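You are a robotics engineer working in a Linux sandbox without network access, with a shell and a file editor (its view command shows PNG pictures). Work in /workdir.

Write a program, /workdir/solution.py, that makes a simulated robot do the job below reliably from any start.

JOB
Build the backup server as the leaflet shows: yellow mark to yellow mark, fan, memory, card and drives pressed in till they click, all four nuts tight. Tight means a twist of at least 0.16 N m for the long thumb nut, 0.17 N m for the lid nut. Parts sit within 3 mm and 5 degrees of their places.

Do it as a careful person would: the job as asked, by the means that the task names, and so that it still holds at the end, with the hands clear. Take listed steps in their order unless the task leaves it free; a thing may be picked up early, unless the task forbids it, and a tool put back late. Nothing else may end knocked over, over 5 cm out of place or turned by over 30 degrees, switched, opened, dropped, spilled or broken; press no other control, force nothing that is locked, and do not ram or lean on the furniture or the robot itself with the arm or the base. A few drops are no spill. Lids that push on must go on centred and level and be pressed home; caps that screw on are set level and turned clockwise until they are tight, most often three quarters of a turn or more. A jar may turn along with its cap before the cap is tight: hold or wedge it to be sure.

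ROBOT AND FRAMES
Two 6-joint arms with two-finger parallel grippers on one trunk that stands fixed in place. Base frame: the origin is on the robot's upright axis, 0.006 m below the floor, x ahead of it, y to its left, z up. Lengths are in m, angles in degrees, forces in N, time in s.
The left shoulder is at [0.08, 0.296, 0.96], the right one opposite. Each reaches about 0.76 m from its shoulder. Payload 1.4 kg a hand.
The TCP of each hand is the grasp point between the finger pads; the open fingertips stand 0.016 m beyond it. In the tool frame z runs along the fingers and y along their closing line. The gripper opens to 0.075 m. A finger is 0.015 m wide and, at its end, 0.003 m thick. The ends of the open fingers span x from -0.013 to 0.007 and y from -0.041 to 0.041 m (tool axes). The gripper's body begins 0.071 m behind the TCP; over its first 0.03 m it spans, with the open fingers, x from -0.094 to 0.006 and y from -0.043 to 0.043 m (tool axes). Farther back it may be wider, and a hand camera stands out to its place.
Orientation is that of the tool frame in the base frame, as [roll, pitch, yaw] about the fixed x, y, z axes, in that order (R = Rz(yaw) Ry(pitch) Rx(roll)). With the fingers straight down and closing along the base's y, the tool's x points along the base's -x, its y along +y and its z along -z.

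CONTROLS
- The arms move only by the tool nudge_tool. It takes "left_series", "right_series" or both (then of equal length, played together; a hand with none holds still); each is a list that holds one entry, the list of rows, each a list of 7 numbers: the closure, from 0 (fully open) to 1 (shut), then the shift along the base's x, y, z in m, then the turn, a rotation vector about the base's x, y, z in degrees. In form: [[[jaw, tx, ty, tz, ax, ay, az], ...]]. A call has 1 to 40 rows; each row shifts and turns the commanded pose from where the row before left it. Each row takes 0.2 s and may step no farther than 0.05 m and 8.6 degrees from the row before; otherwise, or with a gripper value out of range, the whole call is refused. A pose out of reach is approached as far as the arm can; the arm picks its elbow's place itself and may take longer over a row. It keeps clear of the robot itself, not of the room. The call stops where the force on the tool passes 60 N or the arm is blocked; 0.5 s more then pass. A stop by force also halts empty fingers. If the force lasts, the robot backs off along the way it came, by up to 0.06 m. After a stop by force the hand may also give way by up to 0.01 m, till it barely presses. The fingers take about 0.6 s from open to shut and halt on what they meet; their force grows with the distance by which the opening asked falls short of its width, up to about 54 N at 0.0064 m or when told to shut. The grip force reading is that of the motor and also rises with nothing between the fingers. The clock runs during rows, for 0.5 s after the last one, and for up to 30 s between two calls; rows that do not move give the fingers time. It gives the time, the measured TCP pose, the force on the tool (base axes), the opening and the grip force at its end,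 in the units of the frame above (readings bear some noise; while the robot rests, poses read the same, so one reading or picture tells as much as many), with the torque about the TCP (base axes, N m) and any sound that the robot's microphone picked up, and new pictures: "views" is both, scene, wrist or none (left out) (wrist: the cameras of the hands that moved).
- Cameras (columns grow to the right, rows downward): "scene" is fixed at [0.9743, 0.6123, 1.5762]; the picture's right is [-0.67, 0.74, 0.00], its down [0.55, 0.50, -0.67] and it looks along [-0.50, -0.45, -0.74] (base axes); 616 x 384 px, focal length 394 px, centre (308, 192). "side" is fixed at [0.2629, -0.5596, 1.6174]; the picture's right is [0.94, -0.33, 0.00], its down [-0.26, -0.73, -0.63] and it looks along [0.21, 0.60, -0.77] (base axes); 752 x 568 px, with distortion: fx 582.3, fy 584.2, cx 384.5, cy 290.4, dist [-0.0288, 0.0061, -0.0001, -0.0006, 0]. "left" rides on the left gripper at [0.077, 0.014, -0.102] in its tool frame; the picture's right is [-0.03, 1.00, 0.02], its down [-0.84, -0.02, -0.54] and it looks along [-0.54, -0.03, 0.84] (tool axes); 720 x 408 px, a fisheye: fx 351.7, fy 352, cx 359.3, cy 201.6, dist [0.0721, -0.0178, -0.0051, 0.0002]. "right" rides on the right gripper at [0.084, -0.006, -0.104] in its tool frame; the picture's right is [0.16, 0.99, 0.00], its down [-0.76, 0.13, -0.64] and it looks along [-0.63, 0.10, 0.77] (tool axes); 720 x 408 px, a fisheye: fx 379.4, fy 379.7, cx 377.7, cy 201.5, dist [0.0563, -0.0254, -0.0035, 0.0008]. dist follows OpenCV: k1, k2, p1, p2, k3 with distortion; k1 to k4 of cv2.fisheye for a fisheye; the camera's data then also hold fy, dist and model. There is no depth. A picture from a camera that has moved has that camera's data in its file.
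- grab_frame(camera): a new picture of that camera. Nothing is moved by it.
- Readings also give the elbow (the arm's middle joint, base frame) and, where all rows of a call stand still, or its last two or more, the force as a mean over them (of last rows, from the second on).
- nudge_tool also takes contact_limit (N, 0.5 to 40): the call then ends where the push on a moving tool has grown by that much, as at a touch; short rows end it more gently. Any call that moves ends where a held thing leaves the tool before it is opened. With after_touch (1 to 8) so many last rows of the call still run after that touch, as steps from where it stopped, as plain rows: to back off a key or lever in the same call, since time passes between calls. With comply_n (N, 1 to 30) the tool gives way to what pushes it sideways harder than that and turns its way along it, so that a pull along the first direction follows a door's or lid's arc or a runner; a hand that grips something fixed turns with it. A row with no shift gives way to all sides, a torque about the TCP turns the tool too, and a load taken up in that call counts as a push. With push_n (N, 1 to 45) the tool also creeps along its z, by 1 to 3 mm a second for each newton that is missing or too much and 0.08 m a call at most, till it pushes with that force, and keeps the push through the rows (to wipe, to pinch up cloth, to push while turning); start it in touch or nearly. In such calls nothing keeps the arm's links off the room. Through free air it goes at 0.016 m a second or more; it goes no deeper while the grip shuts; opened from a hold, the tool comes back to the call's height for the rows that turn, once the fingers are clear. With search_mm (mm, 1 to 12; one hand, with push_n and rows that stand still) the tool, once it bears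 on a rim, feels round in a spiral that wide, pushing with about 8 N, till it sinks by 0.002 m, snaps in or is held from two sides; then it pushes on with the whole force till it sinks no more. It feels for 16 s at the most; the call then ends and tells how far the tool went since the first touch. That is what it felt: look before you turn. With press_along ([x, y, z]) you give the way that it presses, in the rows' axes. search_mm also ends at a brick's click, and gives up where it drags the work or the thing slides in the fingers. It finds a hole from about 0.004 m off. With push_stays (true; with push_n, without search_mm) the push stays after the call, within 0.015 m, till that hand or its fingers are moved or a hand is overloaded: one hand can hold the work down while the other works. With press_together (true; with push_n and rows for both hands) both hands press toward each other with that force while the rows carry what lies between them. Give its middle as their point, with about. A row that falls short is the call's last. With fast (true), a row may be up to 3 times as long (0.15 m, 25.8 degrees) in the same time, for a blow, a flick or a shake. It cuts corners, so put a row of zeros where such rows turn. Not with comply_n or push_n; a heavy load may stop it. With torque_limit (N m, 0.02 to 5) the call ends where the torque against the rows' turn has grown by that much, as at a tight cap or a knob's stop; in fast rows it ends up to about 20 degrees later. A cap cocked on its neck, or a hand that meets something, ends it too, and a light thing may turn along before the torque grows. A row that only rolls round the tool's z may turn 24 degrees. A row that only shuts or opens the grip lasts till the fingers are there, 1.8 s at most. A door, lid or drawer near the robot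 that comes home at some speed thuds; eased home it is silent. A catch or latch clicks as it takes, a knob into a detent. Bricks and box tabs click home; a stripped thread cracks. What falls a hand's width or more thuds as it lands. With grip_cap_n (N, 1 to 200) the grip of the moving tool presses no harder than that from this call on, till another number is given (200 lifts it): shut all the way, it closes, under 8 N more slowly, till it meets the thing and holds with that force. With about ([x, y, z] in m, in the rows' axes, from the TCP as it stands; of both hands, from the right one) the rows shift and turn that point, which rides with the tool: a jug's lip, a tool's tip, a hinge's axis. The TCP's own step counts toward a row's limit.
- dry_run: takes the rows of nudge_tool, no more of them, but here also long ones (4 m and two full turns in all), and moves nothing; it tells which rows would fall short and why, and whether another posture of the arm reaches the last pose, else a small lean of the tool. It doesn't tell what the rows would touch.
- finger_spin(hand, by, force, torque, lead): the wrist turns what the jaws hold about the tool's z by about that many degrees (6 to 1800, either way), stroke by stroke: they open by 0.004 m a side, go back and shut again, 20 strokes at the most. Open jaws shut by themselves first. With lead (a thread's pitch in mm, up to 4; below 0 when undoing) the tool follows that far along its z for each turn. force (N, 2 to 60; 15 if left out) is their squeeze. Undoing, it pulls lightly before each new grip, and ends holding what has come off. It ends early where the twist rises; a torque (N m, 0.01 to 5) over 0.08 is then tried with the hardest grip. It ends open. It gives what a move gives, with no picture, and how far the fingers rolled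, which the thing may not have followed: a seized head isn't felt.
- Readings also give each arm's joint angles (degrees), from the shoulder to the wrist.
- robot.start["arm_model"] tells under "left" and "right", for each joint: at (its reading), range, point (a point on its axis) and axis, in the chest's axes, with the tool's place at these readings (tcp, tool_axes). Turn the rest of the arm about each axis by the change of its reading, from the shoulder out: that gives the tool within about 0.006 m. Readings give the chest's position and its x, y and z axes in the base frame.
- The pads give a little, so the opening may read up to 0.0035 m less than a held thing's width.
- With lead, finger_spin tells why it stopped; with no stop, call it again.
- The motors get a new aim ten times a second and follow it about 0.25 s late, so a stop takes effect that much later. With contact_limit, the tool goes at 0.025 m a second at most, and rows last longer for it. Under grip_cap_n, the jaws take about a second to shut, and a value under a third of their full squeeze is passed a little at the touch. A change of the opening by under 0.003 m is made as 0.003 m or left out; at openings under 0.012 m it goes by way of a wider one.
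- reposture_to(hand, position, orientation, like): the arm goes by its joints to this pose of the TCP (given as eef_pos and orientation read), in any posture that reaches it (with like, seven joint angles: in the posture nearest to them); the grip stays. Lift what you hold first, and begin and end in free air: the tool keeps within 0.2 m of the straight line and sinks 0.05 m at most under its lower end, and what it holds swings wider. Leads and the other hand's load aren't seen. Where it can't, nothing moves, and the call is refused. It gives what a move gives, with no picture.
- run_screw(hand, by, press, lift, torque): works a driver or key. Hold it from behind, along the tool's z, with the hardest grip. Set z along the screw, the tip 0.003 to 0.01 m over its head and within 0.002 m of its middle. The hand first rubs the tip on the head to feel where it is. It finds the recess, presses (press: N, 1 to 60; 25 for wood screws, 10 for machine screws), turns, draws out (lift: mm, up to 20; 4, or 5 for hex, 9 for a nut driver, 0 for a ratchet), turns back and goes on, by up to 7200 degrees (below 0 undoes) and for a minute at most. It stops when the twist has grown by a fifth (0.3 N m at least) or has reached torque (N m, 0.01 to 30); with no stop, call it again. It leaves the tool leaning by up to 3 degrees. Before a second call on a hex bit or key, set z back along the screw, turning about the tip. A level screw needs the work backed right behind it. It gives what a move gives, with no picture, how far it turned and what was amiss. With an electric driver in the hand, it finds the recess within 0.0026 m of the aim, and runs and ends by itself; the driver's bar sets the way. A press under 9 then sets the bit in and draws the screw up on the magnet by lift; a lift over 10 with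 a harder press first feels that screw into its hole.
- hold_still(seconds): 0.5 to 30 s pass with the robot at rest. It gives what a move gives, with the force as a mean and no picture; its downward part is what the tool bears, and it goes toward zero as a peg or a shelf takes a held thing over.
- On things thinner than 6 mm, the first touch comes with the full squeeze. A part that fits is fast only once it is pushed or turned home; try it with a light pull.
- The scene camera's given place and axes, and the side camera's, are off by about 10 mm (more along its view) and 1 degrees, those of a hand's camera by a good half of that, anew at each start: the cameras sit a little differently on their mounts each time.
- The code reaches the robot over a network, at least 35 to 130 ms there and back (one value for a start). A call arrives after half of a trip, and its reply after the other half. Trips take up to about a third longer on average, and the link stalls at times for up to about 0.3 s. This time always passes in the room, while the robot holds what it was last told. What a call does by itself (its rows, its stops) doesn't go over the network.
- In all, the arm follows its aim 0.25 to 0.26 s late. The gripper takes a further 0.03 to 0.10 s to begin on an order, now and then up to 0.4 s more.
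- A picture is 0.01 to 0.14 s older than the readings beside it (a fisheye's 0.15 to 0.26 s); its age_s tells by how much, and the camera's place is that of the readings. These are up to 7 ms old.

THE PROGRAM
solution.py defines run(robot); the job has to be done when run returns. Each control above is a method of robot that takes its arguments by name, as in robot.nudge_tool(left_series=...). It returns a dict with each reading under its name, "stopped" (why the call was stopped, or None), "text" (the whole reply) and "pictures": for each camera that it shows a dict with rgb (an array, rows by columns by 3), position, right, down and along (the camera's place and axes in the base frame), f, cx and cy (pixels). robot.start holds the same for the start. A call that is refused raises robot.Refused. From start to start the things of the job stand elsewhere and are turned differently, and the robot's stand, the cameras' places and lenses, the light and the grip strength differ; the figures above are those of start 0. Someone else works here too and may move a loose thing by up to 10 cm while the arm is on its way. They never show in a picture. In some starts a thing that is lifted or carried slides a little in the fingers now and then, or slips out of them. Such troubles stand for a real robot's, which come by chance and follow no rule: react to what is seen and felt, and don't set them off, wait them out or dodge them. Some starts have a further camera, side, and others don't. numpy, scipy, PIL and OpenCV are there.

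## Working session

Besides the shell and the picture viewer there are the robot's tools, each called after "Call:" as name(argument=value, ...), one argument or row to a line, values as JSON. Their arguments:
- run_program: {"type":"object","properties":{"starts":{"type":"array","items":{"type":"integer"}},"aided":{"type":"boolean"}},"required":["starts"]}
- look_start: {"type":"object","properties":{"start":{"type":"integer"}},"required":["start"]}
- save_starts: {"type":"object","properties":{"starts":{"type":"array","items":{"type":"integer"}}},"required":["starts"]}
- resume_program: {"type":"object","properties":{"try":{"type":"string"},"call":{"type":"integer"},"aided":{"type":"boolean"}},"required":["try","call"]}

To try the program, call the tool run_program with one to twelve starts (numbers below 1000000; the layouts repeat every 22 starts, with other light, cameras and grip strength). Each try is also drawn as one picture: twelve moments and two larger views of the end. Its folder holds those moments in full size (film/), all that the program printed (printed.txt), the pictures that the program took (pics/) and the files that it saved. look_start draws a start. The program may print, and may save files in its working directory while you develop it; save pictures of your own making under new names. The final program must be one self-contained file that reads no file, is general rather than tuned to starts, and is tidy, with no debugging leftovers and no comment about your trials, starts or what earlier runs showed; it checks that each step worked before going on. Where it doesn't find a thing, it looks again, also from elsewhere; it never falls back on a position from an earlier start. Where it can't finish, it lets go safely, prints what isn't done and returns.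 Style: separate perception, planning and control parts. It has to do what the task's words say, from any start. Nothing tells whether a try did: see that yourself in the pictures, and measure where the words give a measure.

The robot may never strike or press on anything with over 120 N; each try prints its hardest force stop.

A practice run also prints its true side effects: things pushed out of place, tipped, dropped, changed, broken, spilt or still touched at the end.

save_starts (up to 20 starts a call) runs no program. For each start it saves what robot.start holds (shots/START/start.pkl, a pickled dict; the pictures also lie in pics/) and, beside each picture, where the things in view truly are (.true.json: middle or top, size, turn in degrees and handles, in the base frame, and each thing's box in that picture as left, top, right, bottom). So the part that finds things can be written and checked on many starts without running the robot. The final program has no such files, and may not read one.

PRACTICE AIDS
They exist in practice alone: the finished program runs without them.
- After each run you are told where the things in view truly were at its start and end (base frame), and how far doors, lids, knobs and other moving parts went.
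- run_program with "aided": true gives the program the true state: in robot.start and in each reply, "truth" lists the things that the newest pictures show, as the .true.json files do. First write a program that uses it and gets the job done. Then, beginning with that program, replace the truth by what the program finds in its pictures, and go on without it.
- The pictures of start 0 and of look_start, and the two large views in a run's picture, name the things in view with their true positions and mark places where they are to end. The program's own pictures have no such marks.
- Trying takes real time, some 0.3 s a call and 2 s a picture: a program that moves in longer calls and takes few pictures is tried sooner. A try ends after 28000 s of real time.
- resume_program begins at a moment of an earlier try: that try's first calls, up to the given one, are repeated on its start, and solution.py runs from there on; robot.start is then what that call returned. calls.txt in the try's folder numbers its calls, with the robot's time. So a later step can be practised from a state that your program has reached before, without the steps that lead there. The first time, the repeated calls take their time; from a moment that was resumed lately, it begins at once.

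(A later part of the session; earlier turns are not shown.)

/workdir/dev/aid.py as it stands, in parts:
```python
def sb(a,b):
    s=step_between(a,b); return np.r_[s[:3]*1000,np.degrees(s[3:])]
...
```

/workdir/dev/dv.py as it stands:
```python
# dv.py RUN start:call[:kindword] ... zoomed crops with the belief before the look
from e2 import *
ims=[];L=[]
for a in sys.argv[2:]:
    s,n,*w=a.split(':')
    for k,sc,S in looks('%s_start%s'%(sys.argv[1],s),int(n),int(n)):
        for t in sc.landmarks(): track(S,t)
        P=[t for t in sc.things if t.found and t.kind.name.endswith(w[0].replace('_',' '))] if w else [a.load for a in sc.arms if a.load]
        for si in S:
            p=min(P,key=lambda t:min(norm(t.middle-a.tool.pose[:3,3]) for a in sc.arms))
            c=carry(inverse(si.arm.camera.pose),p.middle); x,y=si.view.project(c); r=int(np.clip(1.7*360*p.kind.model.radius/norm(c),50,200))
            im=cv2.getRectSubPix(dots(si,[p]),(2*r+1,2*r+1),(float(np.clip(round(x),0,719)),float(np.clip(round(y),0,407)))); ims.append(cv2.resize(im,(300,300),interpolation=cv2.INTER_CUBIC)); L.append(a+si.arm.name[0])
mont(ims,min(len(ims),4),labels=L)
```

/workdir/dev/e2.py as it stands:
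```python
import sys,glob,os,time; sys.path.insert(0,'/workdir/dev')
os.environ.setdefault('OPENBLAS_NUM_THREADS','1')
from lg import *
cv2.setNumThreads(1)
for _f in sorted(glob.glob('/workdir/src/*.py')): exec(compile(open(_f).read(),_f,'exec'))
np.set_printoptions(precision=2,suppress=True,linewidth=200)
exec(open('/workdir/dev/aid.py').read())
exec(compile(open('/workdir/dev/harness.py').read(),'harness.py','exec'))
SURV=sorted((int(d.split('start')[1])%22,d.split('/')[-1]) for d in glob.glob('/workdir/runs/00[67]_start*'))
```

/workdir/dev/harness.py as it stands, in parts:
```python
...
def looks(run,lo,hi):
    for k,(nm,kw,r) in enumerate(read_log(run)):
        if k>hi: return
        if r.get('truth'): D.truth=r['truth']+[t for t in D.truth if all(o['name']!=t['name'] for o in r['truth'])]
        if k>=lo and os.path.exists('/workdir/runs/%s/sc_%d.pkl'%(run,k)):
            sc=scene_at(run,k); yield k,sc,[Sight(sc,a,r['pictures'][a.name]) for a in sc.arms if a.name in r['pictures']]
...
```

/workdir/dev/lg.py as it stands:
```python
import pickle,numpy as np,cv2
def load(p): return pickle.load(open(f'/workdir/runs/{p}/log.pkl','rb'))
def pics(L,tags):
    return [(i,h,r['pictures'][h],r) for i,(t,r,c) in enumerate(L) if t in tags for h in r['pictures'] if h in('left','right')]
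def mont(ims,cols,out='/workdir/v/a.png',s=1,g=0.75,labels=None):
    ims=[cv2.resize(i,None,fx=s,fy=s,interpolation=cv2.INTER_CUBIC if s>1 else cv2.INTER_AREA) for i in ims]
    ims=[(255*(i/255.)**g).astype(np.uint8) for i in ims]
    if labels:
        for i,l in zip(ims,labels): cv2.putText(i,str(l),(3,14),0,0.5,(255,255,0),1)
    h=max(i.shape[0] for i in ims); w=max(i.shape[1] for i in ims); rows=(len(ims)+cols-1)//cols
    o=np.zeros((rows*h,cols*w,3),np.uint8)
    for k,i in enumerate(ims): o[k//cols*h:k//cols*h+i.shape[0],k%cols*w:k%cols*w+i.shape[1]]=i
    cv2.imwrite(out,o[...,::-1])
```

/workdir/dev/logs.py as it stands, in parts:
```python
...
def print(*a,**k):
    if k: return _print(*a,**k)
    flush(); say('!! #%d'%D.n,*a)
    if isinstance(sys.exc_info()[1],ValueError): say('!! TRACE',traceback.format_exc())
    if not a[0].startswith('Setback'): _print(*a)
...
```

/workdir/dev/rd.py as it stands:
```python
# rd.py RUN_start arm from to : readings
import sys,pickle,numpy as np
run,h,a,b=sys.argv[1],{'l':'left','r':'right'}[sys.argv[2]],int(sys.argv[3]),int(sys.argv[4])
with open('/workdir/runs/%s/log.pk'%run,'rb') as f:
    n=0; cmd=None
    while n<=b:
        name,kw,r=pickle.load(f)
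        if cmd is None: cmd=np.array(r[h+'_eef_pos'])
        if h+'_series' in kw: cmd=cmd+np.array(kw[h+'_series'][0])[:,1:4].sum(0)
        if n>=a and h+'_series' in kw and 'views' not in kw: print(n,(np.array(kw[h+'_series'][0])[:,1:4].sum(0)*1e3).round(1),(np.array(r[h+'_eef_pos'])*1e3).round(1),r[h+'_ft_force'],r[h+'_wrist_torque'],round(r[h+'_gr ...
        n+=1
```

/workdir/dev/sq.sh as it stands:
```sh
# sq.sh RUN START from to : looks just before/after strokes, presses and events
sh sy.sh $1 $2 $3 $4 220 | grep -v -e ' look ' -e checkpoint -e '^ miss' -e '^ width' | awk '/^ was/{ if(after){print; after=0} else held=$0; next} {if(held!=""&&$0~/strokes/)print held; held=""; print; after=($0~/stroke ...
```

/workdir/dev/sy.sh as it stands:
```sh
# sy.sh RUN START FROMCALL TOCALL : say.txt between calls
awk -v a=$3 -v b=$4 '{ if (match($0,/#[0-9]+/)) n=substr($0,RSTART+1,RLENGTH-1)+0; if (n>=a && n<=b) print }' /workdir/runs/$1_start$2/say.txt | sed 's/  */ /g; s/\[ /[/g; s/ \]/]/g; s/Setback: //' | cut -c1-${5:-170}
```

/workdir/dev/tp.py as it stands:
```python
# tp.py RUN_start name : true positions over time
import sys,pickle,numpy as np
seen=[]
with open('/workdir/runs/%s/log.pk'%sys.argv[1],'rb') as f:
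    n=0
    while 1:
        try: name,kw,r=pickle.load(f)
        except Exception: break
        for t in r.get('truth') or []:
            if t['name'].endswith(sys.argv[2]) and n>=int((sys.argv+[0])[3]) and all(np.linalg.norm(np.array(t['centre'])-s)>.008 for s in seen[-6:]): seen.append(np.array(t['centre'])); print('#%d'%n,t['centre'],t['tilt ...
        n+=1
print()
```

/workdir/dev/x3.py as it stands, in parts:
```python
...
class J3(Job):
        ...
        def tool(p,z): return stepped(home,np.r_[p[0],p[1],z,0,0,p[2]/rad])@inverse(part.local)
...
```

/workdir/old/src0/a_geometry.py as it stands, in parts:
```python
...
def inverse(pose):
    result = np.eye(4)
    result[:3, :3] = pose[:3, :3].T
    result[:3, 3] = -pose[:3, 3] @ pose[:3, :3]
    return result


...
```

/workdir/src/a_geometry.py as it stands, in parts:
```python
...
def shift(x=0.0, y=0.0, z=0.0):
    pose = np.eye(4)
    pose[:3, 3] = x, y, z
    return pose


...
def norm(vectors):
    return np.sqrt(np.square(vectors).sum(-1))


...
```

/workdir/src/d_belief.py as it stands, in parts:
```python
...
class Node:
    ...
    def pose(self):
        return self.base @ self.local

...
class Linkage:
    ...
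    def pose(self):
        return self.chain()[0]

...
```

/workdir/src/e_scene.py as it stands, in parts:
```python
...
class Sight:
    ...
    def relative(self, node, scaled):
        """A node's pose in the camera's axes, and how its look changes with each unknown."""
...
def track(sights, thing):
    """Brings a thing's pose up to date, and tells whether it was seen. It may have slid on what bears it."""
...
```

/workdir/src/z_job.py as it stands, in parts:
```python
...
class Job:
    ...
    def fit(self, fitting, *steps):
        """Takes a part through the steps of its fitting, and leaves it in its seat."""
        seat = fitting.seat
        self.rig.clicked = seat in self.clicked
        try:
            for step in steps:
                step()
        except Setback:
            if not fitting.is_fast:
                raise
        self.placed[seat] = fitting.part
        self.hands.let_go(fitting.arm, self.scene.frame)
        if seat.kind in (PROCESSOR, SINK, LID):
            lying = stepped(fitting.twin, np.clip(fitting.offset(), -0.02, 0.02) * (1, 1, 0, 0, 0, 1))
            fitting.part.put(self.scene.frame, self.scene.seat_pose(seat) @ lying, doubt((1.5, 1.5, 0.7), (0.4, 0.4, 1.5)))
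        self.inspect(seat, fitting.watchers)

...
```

```bash
cd /workdir/dev; cat > q2.py <<'E'
from e2 import *
for mode in 0,1,2,3:
  for k,sc,S in looks('018_start104',1187,1187):
    nut=min((p for p in sc.parts if p.kind is LID_NUT and p.found),key=lambda p:norm(p.middle-S[0].arm.tool.pose[:3,3]))
    if mode&1: nut.local=shift(z=.0027)@nut.local
    for t in [sc.frame]+[sc.lid]*(mode>1): track(S,t)
    for lw in None,AT_REST:
        f=S[0].fit(nut,lw); print(mode,(inverse(sc.lid.pose)@nut.pose)[:3,3]*1e3,'%.2f'%f.score,f.count,sb(S[0].relative(nut,1)[0],f.pose))
E
python q2.py; cat ../src/f_*.py ../src/g_*.py
```

```text
0 [ 63.31 -62.43   1.31] 0.43 92 [ 3.17  0.08 -5.7  -0.27  2.1   3.03]
0 [ 63.31 -62.43   1.31] 0.36 90 [ 2.38 -0.13 -7.28  5.77  6.69 -3.54]
1 [ 63.31 -62.43   4.01] 0.67 87 [ 3.12 -2.02 -2.79 -0.4  -0.08 -0.72]
1 [ 63.31 -62.43   4.01] 0.43 89 [ 3.68 -1.88 -6.39 -0.78 10.08  1.08]
2 [ 62.39 -62.24   1.38] 0.75 87 [ 2.65  1.23 -3.97 -0.5  -0.35 -0.68]
2 [ 62.39 -62.24   1.38] 0.82 92 [ 2.84 -0.81  3.83  1.39  4.33 -2.09]
3 [ 62.39 -62.24   4.08] 0.83 93 [ 2.93 -3.06  4.89  1.3   0.84  0.02]
3 [ 62.39 -62.24   4.08] 0.80 92 [ 2.74 -3.27  5.22  1.49  4.71 -3.14]


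# =============================================================================
# Perception: charts of the table, drawn from many pictures
# =============================================================================

# For each colour of the palette the mean and the spread of its tone: the logarithms of its brightness,
# of red against green and of yellow against blue, counted from the grey of the fingers.
TONES, TONE_SPREADS = np.hsplit(np.array([
    (-0.45, 0.0, -0.02, 0.3, 0.07, 0.1), (-0.2, -0.75, 0.0, 0.3, 0.27, 0.15), (0.45, 0.12, 1.5, 0.3, 0.1, 0.6),
    (0.4, 0.15, 0.85, 0.3, 0.08, 0.25), (0.05, 0.24, 0.95, 0.35, 0.11, 0.3), (0.05, -0.02, 0.0, 0.38, 0.07, 0.1),
    (0.85, -0.05, -0.02, 0.33, 0.07, 0.1), (-0.45, 1.15, 0.7, 0.35, 0.35, 0.35), (-0.1, -0.43, -0.8, 0.4, 0.25, 0.28),
    (0.4, 0.1, -0.35, 0.35, 0.1, 0.16), (0.6, -0.07, -0.1, 0.38, 0.07, 0.1), (0.0, 0.0, 0.0, 0.43, 0.05, 0.07),
    (0.35, 0.19, 0.45, 0.4, 0.07, 0.11), (0.2, -0.17, -0.24, 0.4, 0.05, 0.06), (0.3, 0.0, 0.1, 0.8, 0.3, 0.4)], np.float32), 2)
TONE_AXES = np.array([(1 / 3, 1 / 3, 1 / 3), (1, -1, 0), (0.5, 0.5, -1)], np.float32)
COARSE = 3
CELL = 0.004
CHART = np.stack(np.meshgrid(np.arange(0.1, 0.93, CELL), np.arange(-0.7, 0.7, CELL), 0, indexing='ij'), -1)[:, :, 0]


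def tones_of(view):
    coarse = cv2.resize(view.rgb, tuple(view.size // COARSE), interpolation=cv2.INTER_AREA)
    return np.log(coarse + np.float32(10)) @ TONE_AXES.T


def blurred(image, width):
    return np.atleast_3d(cv2.GaussianBlur(image.astype(np.float32), (0, 0), width, borderType=cv2.BORDER_REPLICATE))


def relief(tones):
    """The ways in which tones stand out from those around them, all of about the same strength."""
    change = (tones - blurred(tones, 3)) * np.float32([1, 2, 1.5])
    return change / (norm(change)[..., None] + np.float32(0.12))


def seen_from_above(kind, scale):
    """The colours, cell by cell, of a kind of thing that stands on the table; narrow gaps in black close."""
    xs, ys = (np.arange(-n, n + 1) * CELL / scale for n in (kind.model.corners.max(0)[:2] * scale / CELL).astype(int) + 7)
    depth, which = kind.model.cast(20 * Z, unit(np.array(list(pairs(xs, ys, [-20])))))
    colours = np.where(np.isfinite(depth), kind.model.colours[which], WOOD if kind is LID else TABLE).reshape(len(xs), -1)
    return cv2.medianBlur(cv2.morphologyEx(colours.astype(np.uint8), cv2.MORPH_OPEN, np.ones((5, 1))), 5)


class TopView:
    """The table and the flat things on it, as most pictures agree they look from above."""

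    def __init__(self, survey, indices=None):
        layers = []
        for sight in survey.sights(indices):
            pixels = sight.view.project(carry(inverse(sight.arm.camera.pose) @ survey.scene.table.pose, CHART + 0.007 * Z))
            hidden = sight.view.covered(sight.hands)[::COARSE, ::COARSE, None]
            tones = np.where(hidden, np.float32(np.nan), tones_of(sight.view) - survey.greys[sight.arm])
            layers.append(sample(tones, (pixels + 0.5) / COARSE - 0.5, np.nan))
        layers = np.sort(layers, axis=0)
        median = np.take_along_axis(layers, np.isfinite(layers).sum(0, keepdims=True) // 2, 0)[0]
        self.relief = relief(np.where(np.isnan(median), TONES[TABLE], median))

    def matches(self, colours, yaws, allowed):
        """Poses on the table, at allowed cells and best first, at which a pattern of colours shows."""
        pattern, size = relief(TONES[colours]), int(np.hypot(*colours.shape)) | 1
        best, turns = np.zeros((2,) + allowed.shape)
        for yaw in yaws:
            middle = (np.array(colours.shape[::-1]) - 1) / 2
            warp = cv2.getRotationMatrix2D(tuple(middle), float(yaw), 1)
            warp[:, 2] += size // 2 - middle
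            kernel = cv2.warpAffine(pattern, warp, (size, size))
            scores = sum(cv2.filter2D(self.relief[..., k], -1, kernel[..., k], borderType=cv2.BORDER_CONSTANT) for k in range(3))
            best, turns = np.maximum(best, scores * allowed), np.where(scores > best, yaw, turns)
        while True:
            cell = np.unravel_index(best.argmax(), best.shape)
            yield shift(*CHART[cell]) @ turn(Z, turns[cell])
            best *= 1 - np.exp(-norm(CHART - CHART[cell]) / 0.02)

    def explain(self, thing):
        """Wipes out what a thing that has been found accounts for."""
        half = thing.kind.model.corners.max(0) * thing.scale + 1.5 * CELL
        self.relief[(abs(carry(inverse(thing.pose), CHART + thing.pose[2, 3] * Z)) < half)[..., :2].all(-1)] = 0


@lru_cache(maxsize=None)
def colour_spots(kind):
    """Points on a kind of thing, from its middle, with the direction from which each shows and its colour."""
    random, rows = np.random.default_rng(0), []
    for direction in unit(random.standard_normal((60, 3))):
        aims = random.uniform(kind.model.corners.min(0), kind.model.corners.max(0), (100, 3)) - kind.model.middle
        rays = unit(aims - direction)
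        depth, which = kind.model.cast(kind.model.middle + direction, rays)
        rows += [(direction + rays[k] * depth[k], direction, kind.model.colours[which[k]]) for k in np.flatnonzero(depth < 2)]
    order = random.permutation(len(rows))
    return [np.array(column)[order] for column in zip(*rows)]


def unexplained(tones, colours):
    """How much (0 to 255) each pixel shows of each colour, other than those expected there in the light at hand."""
    misses, backdrop = tones - TONES[colours], np.isin(colours, (TABLE, WOOD))[..., None]
    light, means = np.zeros(3, np.float32), TONES.copy()
    for width in 3, 1.5, 1:
        weights = backdrop * np.exp(-np.square((misses - light) / (width * np.float32([0.5, 0.1, 0.14]))).sum(-1, keepdims=True))
        on_table = weights * (colours == TABLE)[..., None]
        tint = (on_table * (misses - light)).sum((0, 1)) / (on_table.sum() + 50) * (0.5, 1, 1)
        misses[colours == TABLE] -= tint
        means[TABLE] += tint
        light = blurred(weights * misses, 10) / (blurred(weights, 10) + 0.02)
    squares = sum(np.square(((tones - light)[..., k, None] - means[:, k]) / TONE_SPREADS[:, k]) for k in range(3))
    seen = 1 / (np.square(np.square(1 + squares / 6)) * np.sqrt(TONE_SPREADS.prod(1)))
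    expected = cv2.dilate(np.eye(len(TONES), dtype=np.uint8)[colours], None)
    rivals = 3 * (seen * expected).max(-1, keepdims=True) + 0.25 * seen.max(-1, keepdims=True)
    return (255 * np.clip((seen / (seen + rivals) - 0.25) / 0.55, 0, 1)).astype(np.uint8)


class ColourChart:
    """For each place above the table, how much of each colour shows there that the known things don't explain."""

    def __init__(self, survey, allowed):
        self.scene = scene = survey.scene
        levels = 31 if scene.lid.parent is scene.frame else 20
        total = np.zeros((levels, allowed.sum(), len(TONES)), np.uint16)
        count = np.ones(total.shape[:2] + (1,), np.uint16)
        for sight in survey.sights():
            depth, colours = sight.expected(COARSE)
            evidence, depth = unexplained(tones_of(sight.view) - survey.greys[sight.arm], colours), cv2.erode(depth, None)
            for level in range(levels):
                seen = carry(inverse(sight.arm.camera.pose) @ scene.table.pose @ shift(z=level * CELL), CHART[allowed])
                pixels = sight.view.project(seen)
                cells = np.flatnonzero(sight.view.inside(pixels))
                columns, rows = (pixels[cells] / COARSE).astype(int).T
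                free = norm(seen[cells]) < depth[rows, columns] + 0.02
                total[level, cells[free]] += evidence[rows[free], columns[free]]
                count[level, cells[free]] += 1
        self.volume = np.zeros((levels,) + allowed.shape + (len(TONES),), np.uint8)
        self.volume[:, allowed] = total // count
        clutter = blurred(self.volume[0].max(-1), 9) / blurred(255.0 * allowed + 1, 9)
        remoteness = np.min([norm((CHART - thing.middle)[..., :2]) for thing in scene.things[:3] if thing.found], 0)
        self.odds = allowed * np.clip(1.4 - 2 * clutter[..., 0], 0.02, 1) * np.clip(2.1 - 5 * remoteness, 0.15, 1)

    def likely_cells(self, kind):
        """The cells round the places where a kind's colours gather in a patch of its size, a few places at a time."""
        colours, counts = np.unique(colour_spots(kind)[2], return_counts=True)
        size = 0.35 * kind.model.radius / CELL
        evidence = self.volume[..., colours].max(0)
        patches = blurred(evidence, size) - 0.7 * blurred(evidence, 3 * size)
        strength = np.exp(np.average(np.log(np.maximum(patches, 1)), -1, np.sqrt(counts))) * self.odds
        while True:
            cells = np.zeros(strength.shape, bool)
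            for _ in range(4):
                apart = norm(CHART - CHART[np.unravel_index(strength.argmax(), strength.shape)])
                cells |= apart < CELL * (size + 2)
                strength *= apart > CELL * (1.5 * size + 3)
            yield np.argwhere(cells * self.odds)

    def guesses(self, thing, cells, most):
        """The poses, unlike each other and best first, at which a thing's colours show, each with how well."""
        kind, scene, rows = thing.kind, self.scene, []
        spots, directions, colours = colour_spots(kind)
        places = CHART[tuple(cells.T)] + scene.table.pose[:3, 3]
        floors = ground(scene.bodies(without=set(scene.parts) - {scene.lid}), places) - places[:, 2]
        on_lid = (floors > 0.08) & (scene.lid.parent is scene.frame)
        floors = np.where(on_lid, CLOSING[-1].place[2] * MM * scene.scale, np.clip(floors, 0, 0.02))
        for way in kind.ways_to_lie:
            heights = floors - carry(way, kind.model.corners - kind.model.middle)[:, 2].min() * thing.scale
            total, weight = 0.0, 0.0
            for colour in np.unique(colours):
                own = carry(way, spots[(colours == colour) & (directions @ way[2, :3] > 0.5)]) * thing.scale
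                if len(own) >= 15:
                    x, y, z = np.rint(np.c_[cells, heights / CELL].T[..., None] + own[:60].T[:, None] / CELL).astype(int)
                    shown = self.volume.ravel()[np.ravel_multi_index((z, x, y, colour), self.volume.shape, 'clip')].mean(1)
                    total, weight = total + len(own) ** 0.4 * np.log(shown / 255 + 0.03), weight + len(own) ** 0.4
            scores = np.exp(total / weight) * np.sqrt(self.odds[tuple(cells.T)]) * (1 if way[2, 2] > 0.9 else 0.85)
            rows += [(scores[k], shift(*places[k] + heights[k] * Z) @ way) for k in np.argsort(-scores)[:60]]
        chosen = []
        for score, pose in sorted(rows, key=lambda row: -row[0]):
            alike = [other for _, other in chosen if other[2, :3] @ pose[2, :3] > 0.9]
            near = [other for other in alike if norm((pose - other)[:2, 3]) < 0.3 * kind.model.radius + 3 * CELL]
            if len(alike) < (most if pose[2, 2] > 0.9 else most // 2) and all(kind.apart(pose, other) > 25 for other in near):
                chosen.append((score, pose))
        return [(score, pose @ shift(*-kind.model.middle * thing.scale)) for score, pose in chosen]

    def explain(self, thing):
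        """Wipes out what a thing that has been found accounts for."""
        near = norm((CHART - thing.middle)[..., :2]) < thing.kind.model.radius + 0.01
        for level, layer in enumerate(self.volume):
            points = carry(inverse(thing.pose) @ self.scene.table.pose, CHART[near] + level * CELL * Z) / thing.scale
            layer[near] *= thing.kind.model.distance(points, 0.01)[:, None] > 0.007


# =============================================================================
# Perception: finding the things, first on the charts and then by their edges
# =============================================================================

class Survey:
    """Pictures of the table from many sides; the last reply must be the robot's latest."""

    def __init__(self, scene, replies):
        self.scene = scene
        self.shots = [(reply, arm) for reply, arm in pairs(replies, scene.arms) if arm.name in reply['pictures']]
        greys = {arm: [] for _, arm in self.shots}
        for sight in self.sights():
            fingers = sight.view.covered(sight.as_seen([sight.arm.body()]))[::COARSE, ::COARSE]
            greys[sight.arm].append(tones_of(sight.view)[fingers])
        self.greys = {arm: np.median(np.vstack(tones), axis=0) for arm, tones in greys.items()}
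        self.masks = [(sight.view, inverse(sight.arm.camera.pose), sight.view.covered(sight.hands)) for sight in self.sights()]

    def sights(self, indices=None):
        """Takes the arms back, in thought, to each picture in turn."""
        for index in range(len(self.shots)) if indices is None else indices:
            reply, arm = self.shots[index]
            self.scene.read(reply)
            yield Sight(self.scene, arm, reply['pictures'][arm.name])
        self.scene.read(self.shots[-1][0])

    def best_views(self, thing):
        """The pictures that show a thing, those first that show it largest and whole."""
        points, merits = carry(thing.pose, thing.kind.model.points[:60] * thing.scale), []
        for view, to_camera, hidden in self.masks:
            pixels = view.project(carry(to_camera, points))
            columns, rows = pixels[view.inside(pixels, 8)].astype(int).T
            share = np.sum(~hidden[rows, columns]) / len(points)
            merits.append((share > 0.35) * share ** 2 / norm(carry(to_camera, thing.middle)))
        return np.argsort(merits)[::-1][:np.count_nonzero(merits)]

    def follow(self, thing, pose, leeway, most):
        """Fits a thing to the pictures, from a guess on and the best fits first, and tells how well that went."""
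        thing.put(self.scene.table, pose, leeway)
        scores = dict.fromkeys(self.best_views(thing)[:most], 0.0)
        left, bar = list(scores), 0.78
        while left and bar > 0.49:
            for sight, index in zip(self.sights(tuple(left)), tuple(left)):
                fit = sight.fit(thing)
                scores[index] = fit.score * (fit.count > 15 and fit.share > 0.2)
                if scores[index] > bar and sight.take(thing, fit):
                    left.remove(index)
            bar = min(bar - 0.09, max(scores.values()) - 0.01)
        return sum(sorted(scores.values())[-3:]) / np.clip(np.count_nonzero(list(scores.values())) + 0.4, 1, 3)

    def open_cells(self, *things):
        """The cells of the chart that lie on the table, within reach, and neither under the leaflet nor near these things."""
        scene = self.scene
        cells = (scene.overhang(CHART) < 0) & (norm((abs(CHART) - scene.arms[0].linkage.root)[..., :2]) < 0.78)
        back, aside, _ = np.moveaxis(carry(inverse(scene.leaflet), CHART), -1, 0)
        cells &= (back < 0) | (abs(aside) > 0.2 + back / 2)
        for thing in things:
            cells &= (norm((CHART - thing.middle)[..., :2]) > 0.2) | (not thing.found)
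        return cells

    def find_flat(self, top, thing, allowed, leeway, least):
        """Tries a large flat thing where the top view suggests it, and keeps the best if it is good enough."""
        colours, best, where = seen_from_above(thing.kind, thing.scale), least, None
        yaws = range(0, 180, 4) if thing.kind is LID else heading(self.scene.edge[:, 1]) + np.arange(-40, 41, 4)
        for pose in itertools.islice(top.matches(colours, yaws, allowed), 4):
            pose = self.scene.table.pose @ pose @ shift(z=0.006 * (thing.kind is LID))
            if best < least + 0.25:
                with self.scene.belief.on_trial():
                    score = self.follow(thing, pose, leeway, 5)
                best, where = (score + 0.03, pose) if score > best else (best, where)
        if where is not None:
            self.follow(thing, where, leeway, None)
            top.explain(thing)

    def find_frame(self):
        """Finds the frame in single pictures, as they don't agree before it has shown how the arms truly stand."""
        scene, leeway, greens, trials = self.scene, doubt((12, 12, 0), (0, 0, 3)), [], [(0.55, None)]
        for sight in self.sights():
            sight.fit_fingers()
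            greens.append(np.sum((tones_of(sight.view) - self.greys[sight.arm]) @ (0, 1, -0.5) < -0.45))
        if scene.frame.found:
            with scene.belief.on_trial():
                trials.append((self.follow(scene.frame, scene.frame.pose, leeway, 7) + 0.1, scene.frame.pose))
        for index in np.argsort(greens)[:-7:-1]:
            if trials[-1][0] < 0.72:
                matches = TopView(self, [index]).matches(seen_from_above(FRAME, scene.scale), range(0, 360, 4), self.open_cells())
                pose = scene.table.pose @ next(matches)
                with scene.belief.on_trial():
                    trials.append((self.follow(scene.frame, pose, leeway, 7), pose))
        pose = max(trials, key=lambda trial: trial[0])[1]
        if pose is not None:
            self.follow(scene.frame, pose, leeway, None)

    def find_workplace(self):
        """Finds the table's edge, the leaflet, the lid and the boards round the frame."""
        scene, frame, top = self.scene, self.scene.frame, TopView(self)
        top.explain(frame)
        nearer = norm(CHART) < norm(frame.pose[:2, 3]) - 0.08
        scene.edge = next(top.matches(np.repeat([[WOOD] * 251, [TABLE] * 251], 6, axis=0), np.arange(-60, 60, 0.7), nearer))
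        back, aside, _ = np.moveaxis((CHART - frame.middle) @ scene.edge[:3, :3], -1, 0)
        yaws, behind = heading(scene.edge[:, 0]) + np.arange(-24, 25, 3), (back > 0.1) & (abs(aside) < 0.2)
        scene.leaflet = next(top.matches(np.repeat([[TABLE] * 91, [WHITE] * 91], 8, axis=0), yaws, behind))
        self.find_lid(top)
        for board, other in (scene.board, scene.lid), (scene.lid_board, scene.board):
            self.find_flat(top, board, self.open_cells(frame, other) & (scene.overhang(CHART) < -0.1), ON_TABLE, 0.5)

    def find_lid(self, top):
        self.find_flat(top, self.scene.lid, self.open_cells(), doubt((8, 8, 3), (1.5, 1.5, 3)), 0.7)

    def find_part(self, chart, part):
        """Tries a part at the chart's guesses, and keeps the best if it is good enough."""
        tilt = 1.5 if part.kind.round else 5
        leeway, best, where = doubt((4, 4, 3), (tilt, tilt, 9)), 0.68, None
        for cells in itertools.islice(chart.likely_cells(part.kind), 4):
            for colour_score, pose in chart.guesses(part, cells, 6) if best < 0.85 else []:
                odds = 0.4 * colour_score + 0.04 * (pose[2, 2] - 1) - 0.25 * (pose[2, 2] < -0.5)
                odds -= 0.15 * any(kind is part.kind and norm(place - pose[:3, 3]) < 0.02 for kind, place in self.scene.false_finds)
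                if best < 0.88 + odds and colour_score > 0.08:
                    with self.scene.belief.on_trial():
                        score = self.follow(part, pose, leeway, 3) + odds
                        if score > best and not self.scene.clashes(part):
                            best, where = score, part.pose
        if where is not None:
            self.follow(part, where, leeway / 4, 6)
            chart.explain(part)

    def find_parts(self):
        """Looks for all the small parts whose places aren't known."""
        chart = ColourChart(self, self.open_cells())
        for part in sorted(self.scene.parts, key=lambda part: (part.kind in (SINK, FAN), -part.kind.model.radius)):
            if not part.found and part.kind is not LID:
                self.find_part(chart, part)

    def load_board(self):
        """Turns the parts board so that its tall racks are by the drives, and lets the parts on it go with it."""
        scene, board = self.scene, self.scene.board
        parts = [part for part in scene.parts if part.parent is scene.table]
        drives_side = sum(carry(inverse(board.pose), part.middle)[1] for part in parts if part.kind is DRIVE)
        if drives_side < 0 and not scene.riders(board):
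            board.local = board.local @ turn(Z, 180)
        for part in parts:
            part.ride_on(scene.bearer(part.middle), doubt(0, 0))

    def find_all(self):
        """Checks that the known things are still there, and looks for the others."""
        scene = self.scene
        self.find_frame()
        if not scene.frame.found or any(arm.load for arm in scene.arms):
            return
        if scene.board.found:
            self.follow(scene.board, scene.board.pose, ON_TABLE, 6)
        else:
            self.find_workplace()
        for part in scene.loose_parts():
            if self.follow(part, part.pose, AT_REST / 9, 5) < (0.45 if part.kind is FAN else 0.55):
                part.parent = None
        if not scene.lid.found:
            self.find_lid(TopView(self))
        self.find_parts()
        if scene.board.found:
            self.load_board()
```

```bash
cd /workdir/dev; python tp.py 018_start104 module 560; grep -E '^(\*|!!)' ../runs/018_start105/say.txt | sed 's/Setback: //; s/  */ /g' | sed -n '/STEP 4/,$p' | cut -c1-150 | head -70
```

```text
#560 [0.384, 0.004, 0.776] 0; #560 [0.449, -0.096, 0.942] 61; #563 [0.42, 0.071, 0.997] 73; #579 [0.51, -0.01, 0.816] 1; #582 [0.51, -0.008, 0.794] 0; #589 [0.508, -0.008, 0.786] 0; #609 [0.503, -0.01, 0.778] 2; #610 [0.384, 0.004, 0.776] 0; #635 [0.53, -0.009, 0.759] 103; 
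* STEP 4 processor fan
* pick #653 fan r(lean 50 off 18 wedge 5) slant 42
!! #807 the processor fan does not go into its seat.
* => fan est 0.8 1.0 1.4 true [ 0.4 0.3 2.1 89. 0. ] click False
!! #867 the processor fan has not stayed in its seat.
* survey #889 scale 1.019 fan:None
* survey #907 scale 1.019 fan:None
!! #907 no processor fan was within reach.
* survey #927 scale 1.019 fan:None
!! #927 no processor fan was within reach.
* STEP 5 memory module
* pick #929 modul r(lean 10 off 2 wedge 0) slant 13
* => modul est 0.2 0.3 0.8 true [0.3 0.5 1.4 0. 1. ] click True
* STEP 6 memory module
* pick #982 modul r(lean 10 off 23 wedge 0) slant 12
* => modul est 0.2 0.4 1.8 true [ 0.4 -0.2 1.4 1. 1. ] click True
* STEP 7 network card
* pick #1030 card r(lean 10 off 0 wedge 0) slant 10
!! #1231 the network card does not go into its seat.
!! #1413 the network card does not go into its seat.
* survey #1435 scale 1.020 fan:None
!! #1498 the network card does not go into its slot.
!! #1658 the network card does not go into its slot.
* set down #1675 [ 0.38 -0.42 0.76] off [ 2. 0. -0.] (28, 0, 92)
* slid #1693 board [ 0.49 -0.38 -84.85] [ 0.44 -0.38 -84.85] off [1. 3. 0.]
* slid #1710 board [ 0.44 -0.37 -84.42] [ 0.49 -0.38 -84.85] off [-9. 9. -3.]
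* slid #1736 frame [ 0.44 -0.09 -179.86] [ 0.51 -0.07 -137.86] off [ 10. -14. -6.]
* slid #1766 frame [ 0.52 -0.08 -144.01] [ 0.44 -0.07 -96.01] off [ 6. 1. -1.]
!! #1766 Not done: processor fan, network card, backup drive, backup drive, server lid, lid nut, lid nut.
```

```bash
cd /workdir/dev; for s in 91 94 97 98 99 100; do echo "== $s"; grep -E '^(\* STEP|!!|\* slid)' ../runs/018_start$s/say.txt | sed 's/Setback: //; s/  */ /g' | awk '/STEP/{s=$3; next} {print s": "$0}' | cut -c1-130; done
```

```text
== 91
: * slid #72 frame [ 0.55 0.04 -69.48] [ 0.39 0.02 -87.48] off [ 4. -0. 1.]
7: * slid #799 board [ 0.5 -0.23 -92.43] [ 0.44 -0.26 -92.43] off [ 4. -3. 2.]
7: * slid #900 board [ 0.44 -0.26 -90.93] [ 0.5 -0.23 -92.43] off [-2. 3. -0.]
12: !! #1145 The server is built.
== 94
: * slid #47 frame [ 0.45 0.14 -10.83] [ 0.41 0.06 -4.83] off [1. 1. 0.]
2: !! #231 stopped in row 14 (left hand): the held thing left the tool.
4: * slid #498 board [ 0.46 -0.18 -101.61] [ 0.39 -0.16 -89.61] off [27. -3. -5.]
7: !! #608 the network card is no longer where it was.
7: !! #646 the network card does not come to lie right in a hand.
7: * slid #734 board [ 0.42 -0.16 -93.9 ] [ 0.46 -0.18 -101.61] off [-6. 7. -1.]
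12: !! #1113 The server is built.
== 97
: * slid #67 frame [ 0.55 -0.03 93.87] [ 0.39 -0.04 93.87] off [0. 0. 1.]
7: * slid #743 board [ 0.5 -0.29 -84.17] [ 0.44 -0.3 -84.17] off [-2. 2. 0.]
7: * slid #857 board [ 0.44 -0.3 -83.71] [ 0.5 -0.29 -84.17] off [ 3. 6. -0.]
12: !! #1089 The server is built.
== 98
: * slid #73 frame [ 0.53 0.08 26.2 ] [0.47 0.03 2.2 ] off [0. 1. 3.]
2: !! #252 the fingers do not get round the long thumb nut.
4: !! #633 the processor fan is not home yet.
4: !! #652 the processor fan has not stayed in its seat.
4: * slid #735 board [ 0.55 -0.2 -88.57] [ 0.51 -0.25 -88.57] off [11. -2. 3.]
7: * slid #895 board [ 0.52 -0.25 -85.42] [ 0.55 -0.2 -88.57] off [ 0. 0. -2.]
7: * slid #923 frame [0.47 0.03 5.8 ] [ 0.54 0.09 -42.2 ] off [ 4. 12. 3.]
7: * slid #952 frame [ 0.54 0.1 -39.12] [ 0.52 0.09 -63.12] off [-5. 0. 2.]
7: * slid #979 frame [ 0.52 0.09 -61.62] [ 0.45 0.06 -91.62] off [3. 1. 1.]
7: * slid #996 board [ 0.55 -0.2 -90.25] [ 0.43 -0.27 -90.25] off [-3. 4. 1.]
7: * slid #1113 board [ 0.43 -0.27 -88.84] [ 0.55 -0.2 -88.57] off [ 6. -4. -2.]
7: * slid #1141 frame [ 0.45 0.06 -91.09] [ 0.5 0.08 -43.09] off [-2. 1. -2.]
7: * slid #1169 frame [ 0.5 0.08 -45.5 ] [ 0.5 0.08 -3.5 ] off [ 4. 3. -1.]
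7: * slid #1196 frame [ 0.5 0.08 -4.45] [ 0.5 0.08 37.55] off [ 15. -12. -5.]
7: * slid #1224 frame [ 0.52 0.07 32.28] [ 0.5 0.08 44.28] off [-0. 1. -1.]
12: !! #1477 The server is built.
== 99
: * slid #68 frame [ 0.53 -0. -83.52] [ 0.39 -0.02 -89.52] off [0. 0. 1.]
3: !! #405 stopped in row 11 (left hand): the held thing left the tool.
7: * slid #631 board [ 0.5 -0.27 -93.05] [ 0.44 -0.28 -93.05] off [-1. 6. -1.]
7: * slid #759 board [ 0.44 -0.27 -93.56] [ 0.5 -0.27 -93.05] off [-1. 4. 1.]
12: !! #1017 The server is built.
== 100
: * slid #72 frame [ 0.42 0.16 168.5 ] [ 0.39 0.09 -173.5 ] off [1. 1. 0.]
2: !! #281 stopped in row 12 (left hand): the held thing left the tool.
4: !! #434 the processor fan cannot be seen over its seat.
4: !! #443 the processor fan cannot be seen over its seat.
4: !! #481 the processor fan is no longer where it was.
9: !! #851 stopped in row 6 (right hand): the held thing left the tool.
12: !! #1201 The server is built.
```

```bash
cd /workdir/dev; sh sq.sh 018 105 653 867 | cut -c1-140 | awk 'NR<16||NR>38'; echo; sh sq.sh 018 105 1030 1150 | cut -c1-150; python dv.py 018 105:664 105:672 105:1050 105:867:fan
```

```text
* => nut est 0.1 -0.3 0.2 true [0.2 -0.3 0.6 61. 0.] click False
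* STEP 4 processor fan
* pick #653 fan r(lean 50 off 18 wedge 5) slant 42
 in hand [1.3 1.2 1.5 -2.6 9.8 -0.5]
 vantage True el 23 d 0.29 apart 103 cpu 0.1
 z6.5 est [-0.1 -0.3 5.9 0.2 0.2 0.8] true [-1.6 1.2 10.9 1. 11.]
 strokes 4 z 2.9 2.8 2.3 2.3
 z2.3 est [-1.2 -3. 3.5 -0.3 0.4 0.1] true [-1.6 -0.8 8.9 1. 10.]
 strokes 9 z 3.9 3.7 3.6 3.6 3.0 3.2 2.8 2.5 2.3
 z2.3 est [-2.7 -2.9 3.4 0. 0.4 0.8] true [-2.6 -0.8 7.9 3. 9.]
 strokes 8 z 3.6 3.5 4.2 3.7 4.6 2.8 2.7 2.8
 z2.8 est [-2.3 0.5 4.2 1.3 0.3 1.7] true [-2.6 -0.8 7.9 3. 8.]
 z6. est [-1.3 -1. 5.4 -0.9 -0. 0.1] true [-0.6 -1.7 9.9 1. 7.]
 strokes 5 z 4.8 2.3 1.6 1.5 1.4
 z1.4 est [0.5 -12.2 2.3 -1.7 0.6 -1.3] true [1.6 -7.5 7. 1. 6.]
 press -42.0 [-4.4 -3.3 -18.8 -2.4 1.4 1.5] [-4.3 -1.7 36.7]
 pressed #861 False 
 vantage True el 35 d 0.25 apart 34 cpu 0.2
 vantage True el 23 d 0.20 apart 83 cpu 0.1
!! #867 the processor fan has not stayed in its seat.

* => modul est 0.2 0.4 1.8 true [0.4 -0.2 1.4 1. 1.] click True
* STEP 7 network card
* pick #1030 card r(lean 10 off 0 wedge 0) slant 10
 in hand [-0.8 -0.6 2.2 1. 0.1 0.]
 vantage True el 23 d 0.26 apart 50 cpu 0.2
 z11.3 est [-0.5 0.2 11.8 -0. -0.1 -0.1] true [-0. -0.8 12.9 0. 0.]
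 strokes 8 z 9.9 10.0 10.2 10.1 9.5 9.0 9.6 8.7
 z8.7 est [-1. 0.3 9.8 0.6 1.3 0.5] true [-0. -0.8 10.9 1. 2.]
 strokes 7 z 10.0 9.8 9.3 9.8 10.0 8.6 9.5
 z9.5 est [1.1 1.2 9.3 1. 0. 0.7] true [1.9 0.2 10.9 1. 1.]
 strokes 7 z 9.5 9.1 9.8 8.5 8.8 9.0 8.2
 z8.2 est [2.6 1.5 9.1 1.1 0.9 2.2] true [3.9 0.2 9.9 2. 2.]
 z12.2 est [0.3 0.1 11.9 0. -0.3 -0.2] true [1. -0.8 12.9 0. 0.]
 strokes 8 z 10.1 10.3 9.9 10.6 10.3 9.5 9.3 9.0
 z9. est [-0. 1.5 10. 0.9 0.6 0.4] true [0.9 0.2 10.9 0. 1.]
 strokes 7 z 10.6 11.0 10.6 10.6 10.4 9.7 10.1
 z10.1 est [1.8 1.4 10.7 0.9 -0.6 0.8] true [1.9 0.2 11.9 1. 1.]
 strokes 7 z 11.0 10.7 11.2 9.7 10.0 10.7 8.6
 z8.6 est [2.3 1.6 10.4 0.9 0.4 2.2] true [2.9 0.2 10.9 2. 1.]
 z12.5 est [-0.3 0.1 12.5 -0.2 -0.2 -0.1] true [-0. -0.8 13.9 0. 0.]
 strokes 11 z 9.6 9.1 8.6 9.3 9.5 8.8 8.9 8.4 7.0 6.8 6.9
```

View /workdir/v/a.png

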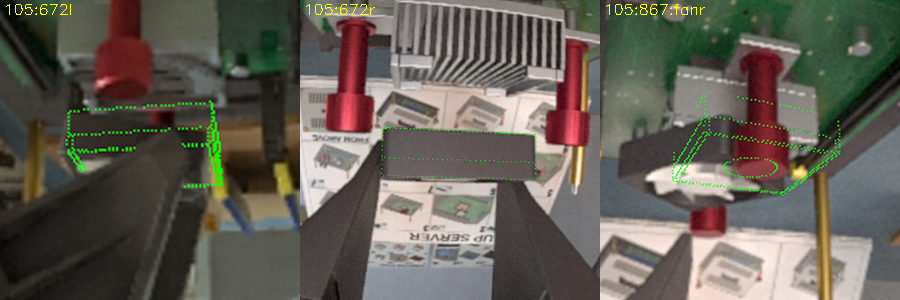

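```bash
cd /workdir/dev; sh sy.sh 018 105 653 680 160 | grep -v checkp; sh sq.sh 018 105 1150 1500 | cut -c1-120 | grep -v strokes | awk 'NR%2==0' | head -50
```

```text
 #653 look r:frame 0.71/284 d1.5 r:sink 0.84/170 d0.4 r:nut 0.93/114 d0.6
* => nut est 0.1 -0.3 0.2 true [0.2 -0.3 0.6 61. 0.] click False
* STEP 4 processor fan
* pick #653 fan r(lean 50 off 18 wedge 5) slant 42
 #655 look r:board 1.00/40 d1.4 r:fan 0.73/250 d3.8
 #661 look r:fan 0.75/230 d1.1
 miss [-1. 0.2 -0.8 0.1 -0.1 0.1]
 width 52.8/51.0 49.3
 #669 look r:fan 0.72/186 d8.9
 in hand [1.3 1.2 1.5 -2.6 9.8 -0.5]
 vantage True el 23 d 0.29 apart 103 cpu 0.1
 #672 look r:frame 0.85/167 d1.9 l:frame 0.79/286 d2.2 r:sink 0.81/178 d1.1 l:sink 0.85/161 d0.9 r:fan 0.78/160 d4.7 l:fan 0.84/143 d2.4
 was [4.4 2.8 23.2] est [4.9 -2.4 22.9 -1. -0.7 -2.2] true [5.4 -3.5 26.6 -3. 10.]
 #674 look r:frame 0.81/178 d1.1 l:frame 0.80/282 d0.3 r:sink 0.86/186 d0.2 l:sink 0.83/152 d1.0 r:fan 0.76/156 d2.5 l:fan 0.64/126 d2.2
 was [-0.5 1.1 13.4] est [-0.9 1.6 13.1 0.5 -0.1 -1.5] true [-0.6 -0.7 17.8 -2. 11.]
 #675 look r:frame 0.84/179 d0.1 l:frame 0.80/283 d0.2 l:sink 0.94/151 d3.4 r:fan 0.78/160 d0.7 l:fan 0.52/103 d2.3
 was [-0.9 1.6 13.1] est [-0.5 2.8 12.8 0.6 0.1 0.4] true [-0.6 -0.7 17.8 -2. 11.]
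 #678 look r:frame 0.78/187 d0.7 l:frame 0.78/279 d0.1 l:sink 0.82/153 d2.6 r:sink 0.75/189 d0.9 r:fan 0.75/196 d3.1 l:fan 0.55/108 d2.3
 was [0.3 0.3 6.7] est [0.9 -4.6 6.3 0.3 -0. -2.7] true [0.5 -3.6 10.9 -2. 11.]
 z6.9 est [-0.2 0.2 9.3 1.4 0.3 0.5] true [1. -0.8 9.9 0. 1.]
 z7.7 est [1.2 0.1 9.1 1.3 0.6 1.5] true [1.9 -0.8 9.9 1. 1.]
 z10.3 est [-0.4 0.9 11.4 0.3 0.5 0.8] true [0.9 0.2 11.9 1. 1.]
 z10. est [2. 0.3 11.1 0.1 0.4 1.7] true [2.9 0.2 11.9 2. 0.]
 vantage True el 22 d 0.33 apart 66 cpu 0.2
 z8. est [-1.3 1.7 9.4 1.1 1. 0.6] true [-0. 0.2 9.9 1. 2.]
 z8. est [1.9 0.6 9.3 0.9 0.5 2.] true [2.9 -0.8 9.9 2. 1.]
 z9.6 est [0.7 0.7 10.4 0.6 0.3 0.6] true [1. -0.8 11.9 1. 1.]
 z9.1 est [2.5 0.9 10.5 0.3 0.9 2.5] true [3.9 0.2 11.9 3. 1.]
 z8.8 est [-0.1 1.1 9.6 1. 0.5 0.4] true [0.9 0.2 10.9 0. 1.]
 z8.3 est [2.7 1.2 9.1 1.1 0.6 2.] true [3.9 0.2 9.9 2. 2.]
 z6.6 est [0.3 0.3 9.2 1. 0.2 0.4] true [1. -0.8 9.9 0. 1.]
 z8. est [2. 1.4 9.5 1. 0.7 2.3] true [2.9 0.2 10.9 2. 1.]
* survey #1435 scale 1.020 fan:None
 z10.9 est [0.2 -0.2 10.8 0.9 0.1 -0.1] true [1. -1.8 12.9 0. 2.]
 z9.2 est [0.6 0.2 8.7 1.1 -0.3 0.9] true [1. -1.8 9.9 1. 2.]
 z11.1 est [-0.3 -0.9 11.3 -0.4 0. -0.2] true [-0. -1.8 12.9 0. 0.]
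 z10.6 est [1. 2.8 10.9 0.6 -0.2 -0.1] true [0.9 1.2 11.9 0. 1.]
!! #1498 the network card does not go into its slot.
```

```bash
cd /workdir/dev; sh sy.sh 018 105 800 867 170 | grep -v -e checkp -e '^ was'| tail -42 ; python rd.py 018_start105 r 846 852; python rd.py 018_start105 r 1055 1072
```

```text
 #806 look l:frame 0.79/272 d0.1 r:frame 0.71/169 d1.3 l:sink 0.90/148 d0.4 r:sink 0.74/99 d0.3 r:fan 0.76/54 d18.8 l:fan 0.59/38 d2.9
!! #807 the processor fan does not go into its seat.
 #811 look r:fan 0.43/185 d1.6
 vantage True el 22 d 0.24 apart 108 cpu 0.4
 #814 look l:frame 0.77/214 d2.4 r:frame 0.76/256 d1.6 l:sink 0.96/120 d0.5 r:sink 0.78/51 d0.3 r:fan 0.52/167 d0.5
 #816 look r:frame 0.82/254 d0.5 l:frame 0.81/194 d0.6 l:sink 0.95/101 d0.4 r:sink 1.00/44 d0.1 l:fan 0.64/108 d20.7 r:fan 0.81/151 d3.7
 #820 look l:frame 0.81/193 d0.5 r:frame 0.76/172 d1.9 l:sink 0.94/98 d0.4 r:sink 0.88/80 d0.3 l:fan 0.78/172 d4.2 r:fan 0.91/120 d1.2
 #821 look l:frame 0.80/193 d0.4 r:frame 0.78/179 d0.2 l:sink 0.94/98 d0.4 r:sink 0.89/81 d0.3 r:fan 0.91/120 d1.6 l:fan 0.80/172 d1.5
 #826 look l:frame 0.81/196 d0.4 r:frame 0.78/176 d0.8 l:sink 0.94/97 d0.3 r:sink 0.86/71 d0.1 l:fan 0.72/161 d1.0 r:fan 0.76/55 d1.1
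 #831 look l:frame 0.81/196 d0.3 r:frame 0.78/181 d0.3 l:sink 0.95/97 d1.7 r:sink 0.86/71 d0.5 l:fan 0.74/158 d1.0 r:fan 0.85/53 d1.0
 strokes 4 z 1.7 0.8 1.0 0.7
 #837 look l:frame 0.82/199 d0.3 r:frame 0.75/198 d0.9 l:sink 0.87/123 d0.2 r:sink 0.86/68 d0.2 l:fan 0.84/111 d1.0 r:fan 0.93/36 d1.1
 press -12.0 [0. -0.8 -2.4 -0.5 0.4 -0.2] [-4.5 -1. 13.2]
 press -22.0 [-3.2 -2. -5.8 -0.8 1.1 -0.1] [0.4 -1.7 21.]
 press -32.0 [-6.2 -3.5 -12.2 -1.4 2. -0.4] [0.8 0.9 26.5]
 #841 nudge_tool stopped in row 7 (right hand): the arm was blocked (hand on something outside); the commanded pose is now the measured one | 
 pressed #842 False 
 #843 look l:frame 0.82/199 d0.1 r:frame 0.74/188 d1.5 l:sink 0.87/122 d0.3 r:sink 0.88/68 d0.4 l:fan 0.81/116 d0.4 r:fan 0.95/34 d1.5
 #847 look l:frame 0.83/189 d0.5 r:frame 0.75/147 d2.3 l:sink 0.97/110 d2.5 r:sink 0.92/61 d1.7 l:fan 0.71/146 d1.5 r:fan 0.88/38 d1.7
* => fan est 0.8 1.0 1.4 true [0.4 0.3 2.1 89. 0.] click False
 #850 look MISS frame MISS sink MISS fan
 press -12.0 [-0.5 -0.6 -5.8 -1.2 -0.2 0.4] [-0.7 -1.3 10.1]
 press -22.0 [-0.8 -1.5 -9.8 -1.5 0.2 1.2] [-1.5 -1.1 18.5]
 press -32.0 [-2. -2. -14.2 -2.1 0.7 1.4] [-3.9 -2.7 27.6]
 press -42.0 [-4.4 -3.3 -18.8 -2.4 1.4 1.5] [-4.3 -1.7 36.7]
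 pressed #861 False 
 #863 look MISS frame MISS sink MISS fan
 vantage True el 35 d 0.25 apart 34 cpu 0.2
 #865 look l:sink 0.54/149 d4.4 MISS frame MISS fan
 vantage True el 23 d 0.20 apart 83 cpu 0.1
 #867 look MISS frame MISS sink MISS fan
!! #867 the processor fan has not stayed in its seat.
846 [ -2.6 -38.2   9.1] [ 441.3 -123.9  803.9] [0.4, 2.1, -1.7] [-0.05, -0.09, 0.01] 59.2
849 [ 5.8 33.  21.9] [441.5 -96.4 827.3] [-3.4, -1.9, -0.6] [0.04, -0.07, 0.05] 50.8
851 [0. 0. 0.] [441.6 -96.4 827.5] [-2.5, -1.7, -0.1] [0.0, -0.05, -0.01] 50.8
852 [ 3.5  8.5 -0.7] [445.2 -90.4 826.1] [-4.1, -2.2, 0.8] [0.07, -0.02, 0.01] 50.8
1055 [-0.3 -1.5 -5. ] [ 551.6 -101.4  825.4] [7.8, 2.4, 2.8] [-0.35, -0.02, -0.11] 11.5
1056 [-0.5  3.6 -0.4] [551.  -99.2 825.4] [6.1, 1.9, -0.3] [-0.01, 0.11, 0.04] 11.5
1057 [ 0.1  1.4 -0.6] [551.3 -98.9 825.4] [6.7, 1.2, 0.6] [-0.1, 0.06, 0.01] 11.5
1058 [-0.4  1.  -0.6] [550.3 -98.1 825. ] [-13.2, -2.7, -0.8] [0.06, -0.05, 0.03] 11.5
1060 [ 0.3  1.4 -0.5] [551.1 -95.8 824.7] [-13.5, -3.8, 0.7] [0.04, -0.05, 0.09] 11.5
1061 [ 0.2 -2.8 -0. ] [551.8 -96.7 824.6] [-3.6, -2.2, -1.1] [0.03, -0.05, -0.03] 11.5
1062 [-0.3 -2.   0.1] [552.5 -98.5 825.1] [13.4, 3.9, 0.9] [-0.2, 0.07, -0.02] 11.5
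1063 [-1.2 -0.4 -0.6] [552.2 -98.  824.7] [2.4, 0.6, 1.4] [-0.19, 0.02, -0.02] 11.5
1065 [ 0.1 -1.5 -0.6] [550.7 -99.2 824.9] [-0.8, 0.0, -0.5] [-0.02, -0.03, -0.05] 11.5
1066 [ 1.1 -0.5 -0.2] [ 550.5 -100.3  824.8] [-4.9, -1.5, 0.4] [-0.02, -0.06, 0.0] 11.5
1067 [1.2 1.4 0. ] [552.7 -99.8 825.3] [-0.4, -0.7, 1.5] [-0.03, 0.03, 0.02] 11.5
1068 [-1.3  1.4 -0.3] [551.7 -99.  824.8] [-6.6, -1.8, 0.0] [-0.02, -0.09, -0.03] 11.5
1070 [-0.6  0.5 -5.3] [552.1 -98.6 824.7] [4.2, 0.9, 3.0] [-0.32, -0.13, -0.09] 11.5
1071 [-6.1 -4.7 -9.3] [ 552.3 -100.5  823. ] [-0.2, 0.6, 3.4] [-0.24, -0.14, -0.09] 11.5
1072 [-2.5  3.4 -1.3] [551.6 -98.9 823.3] [-2.9, -1.0, 4.5] [-0.4, -0.02, 0.0] 11.5
```

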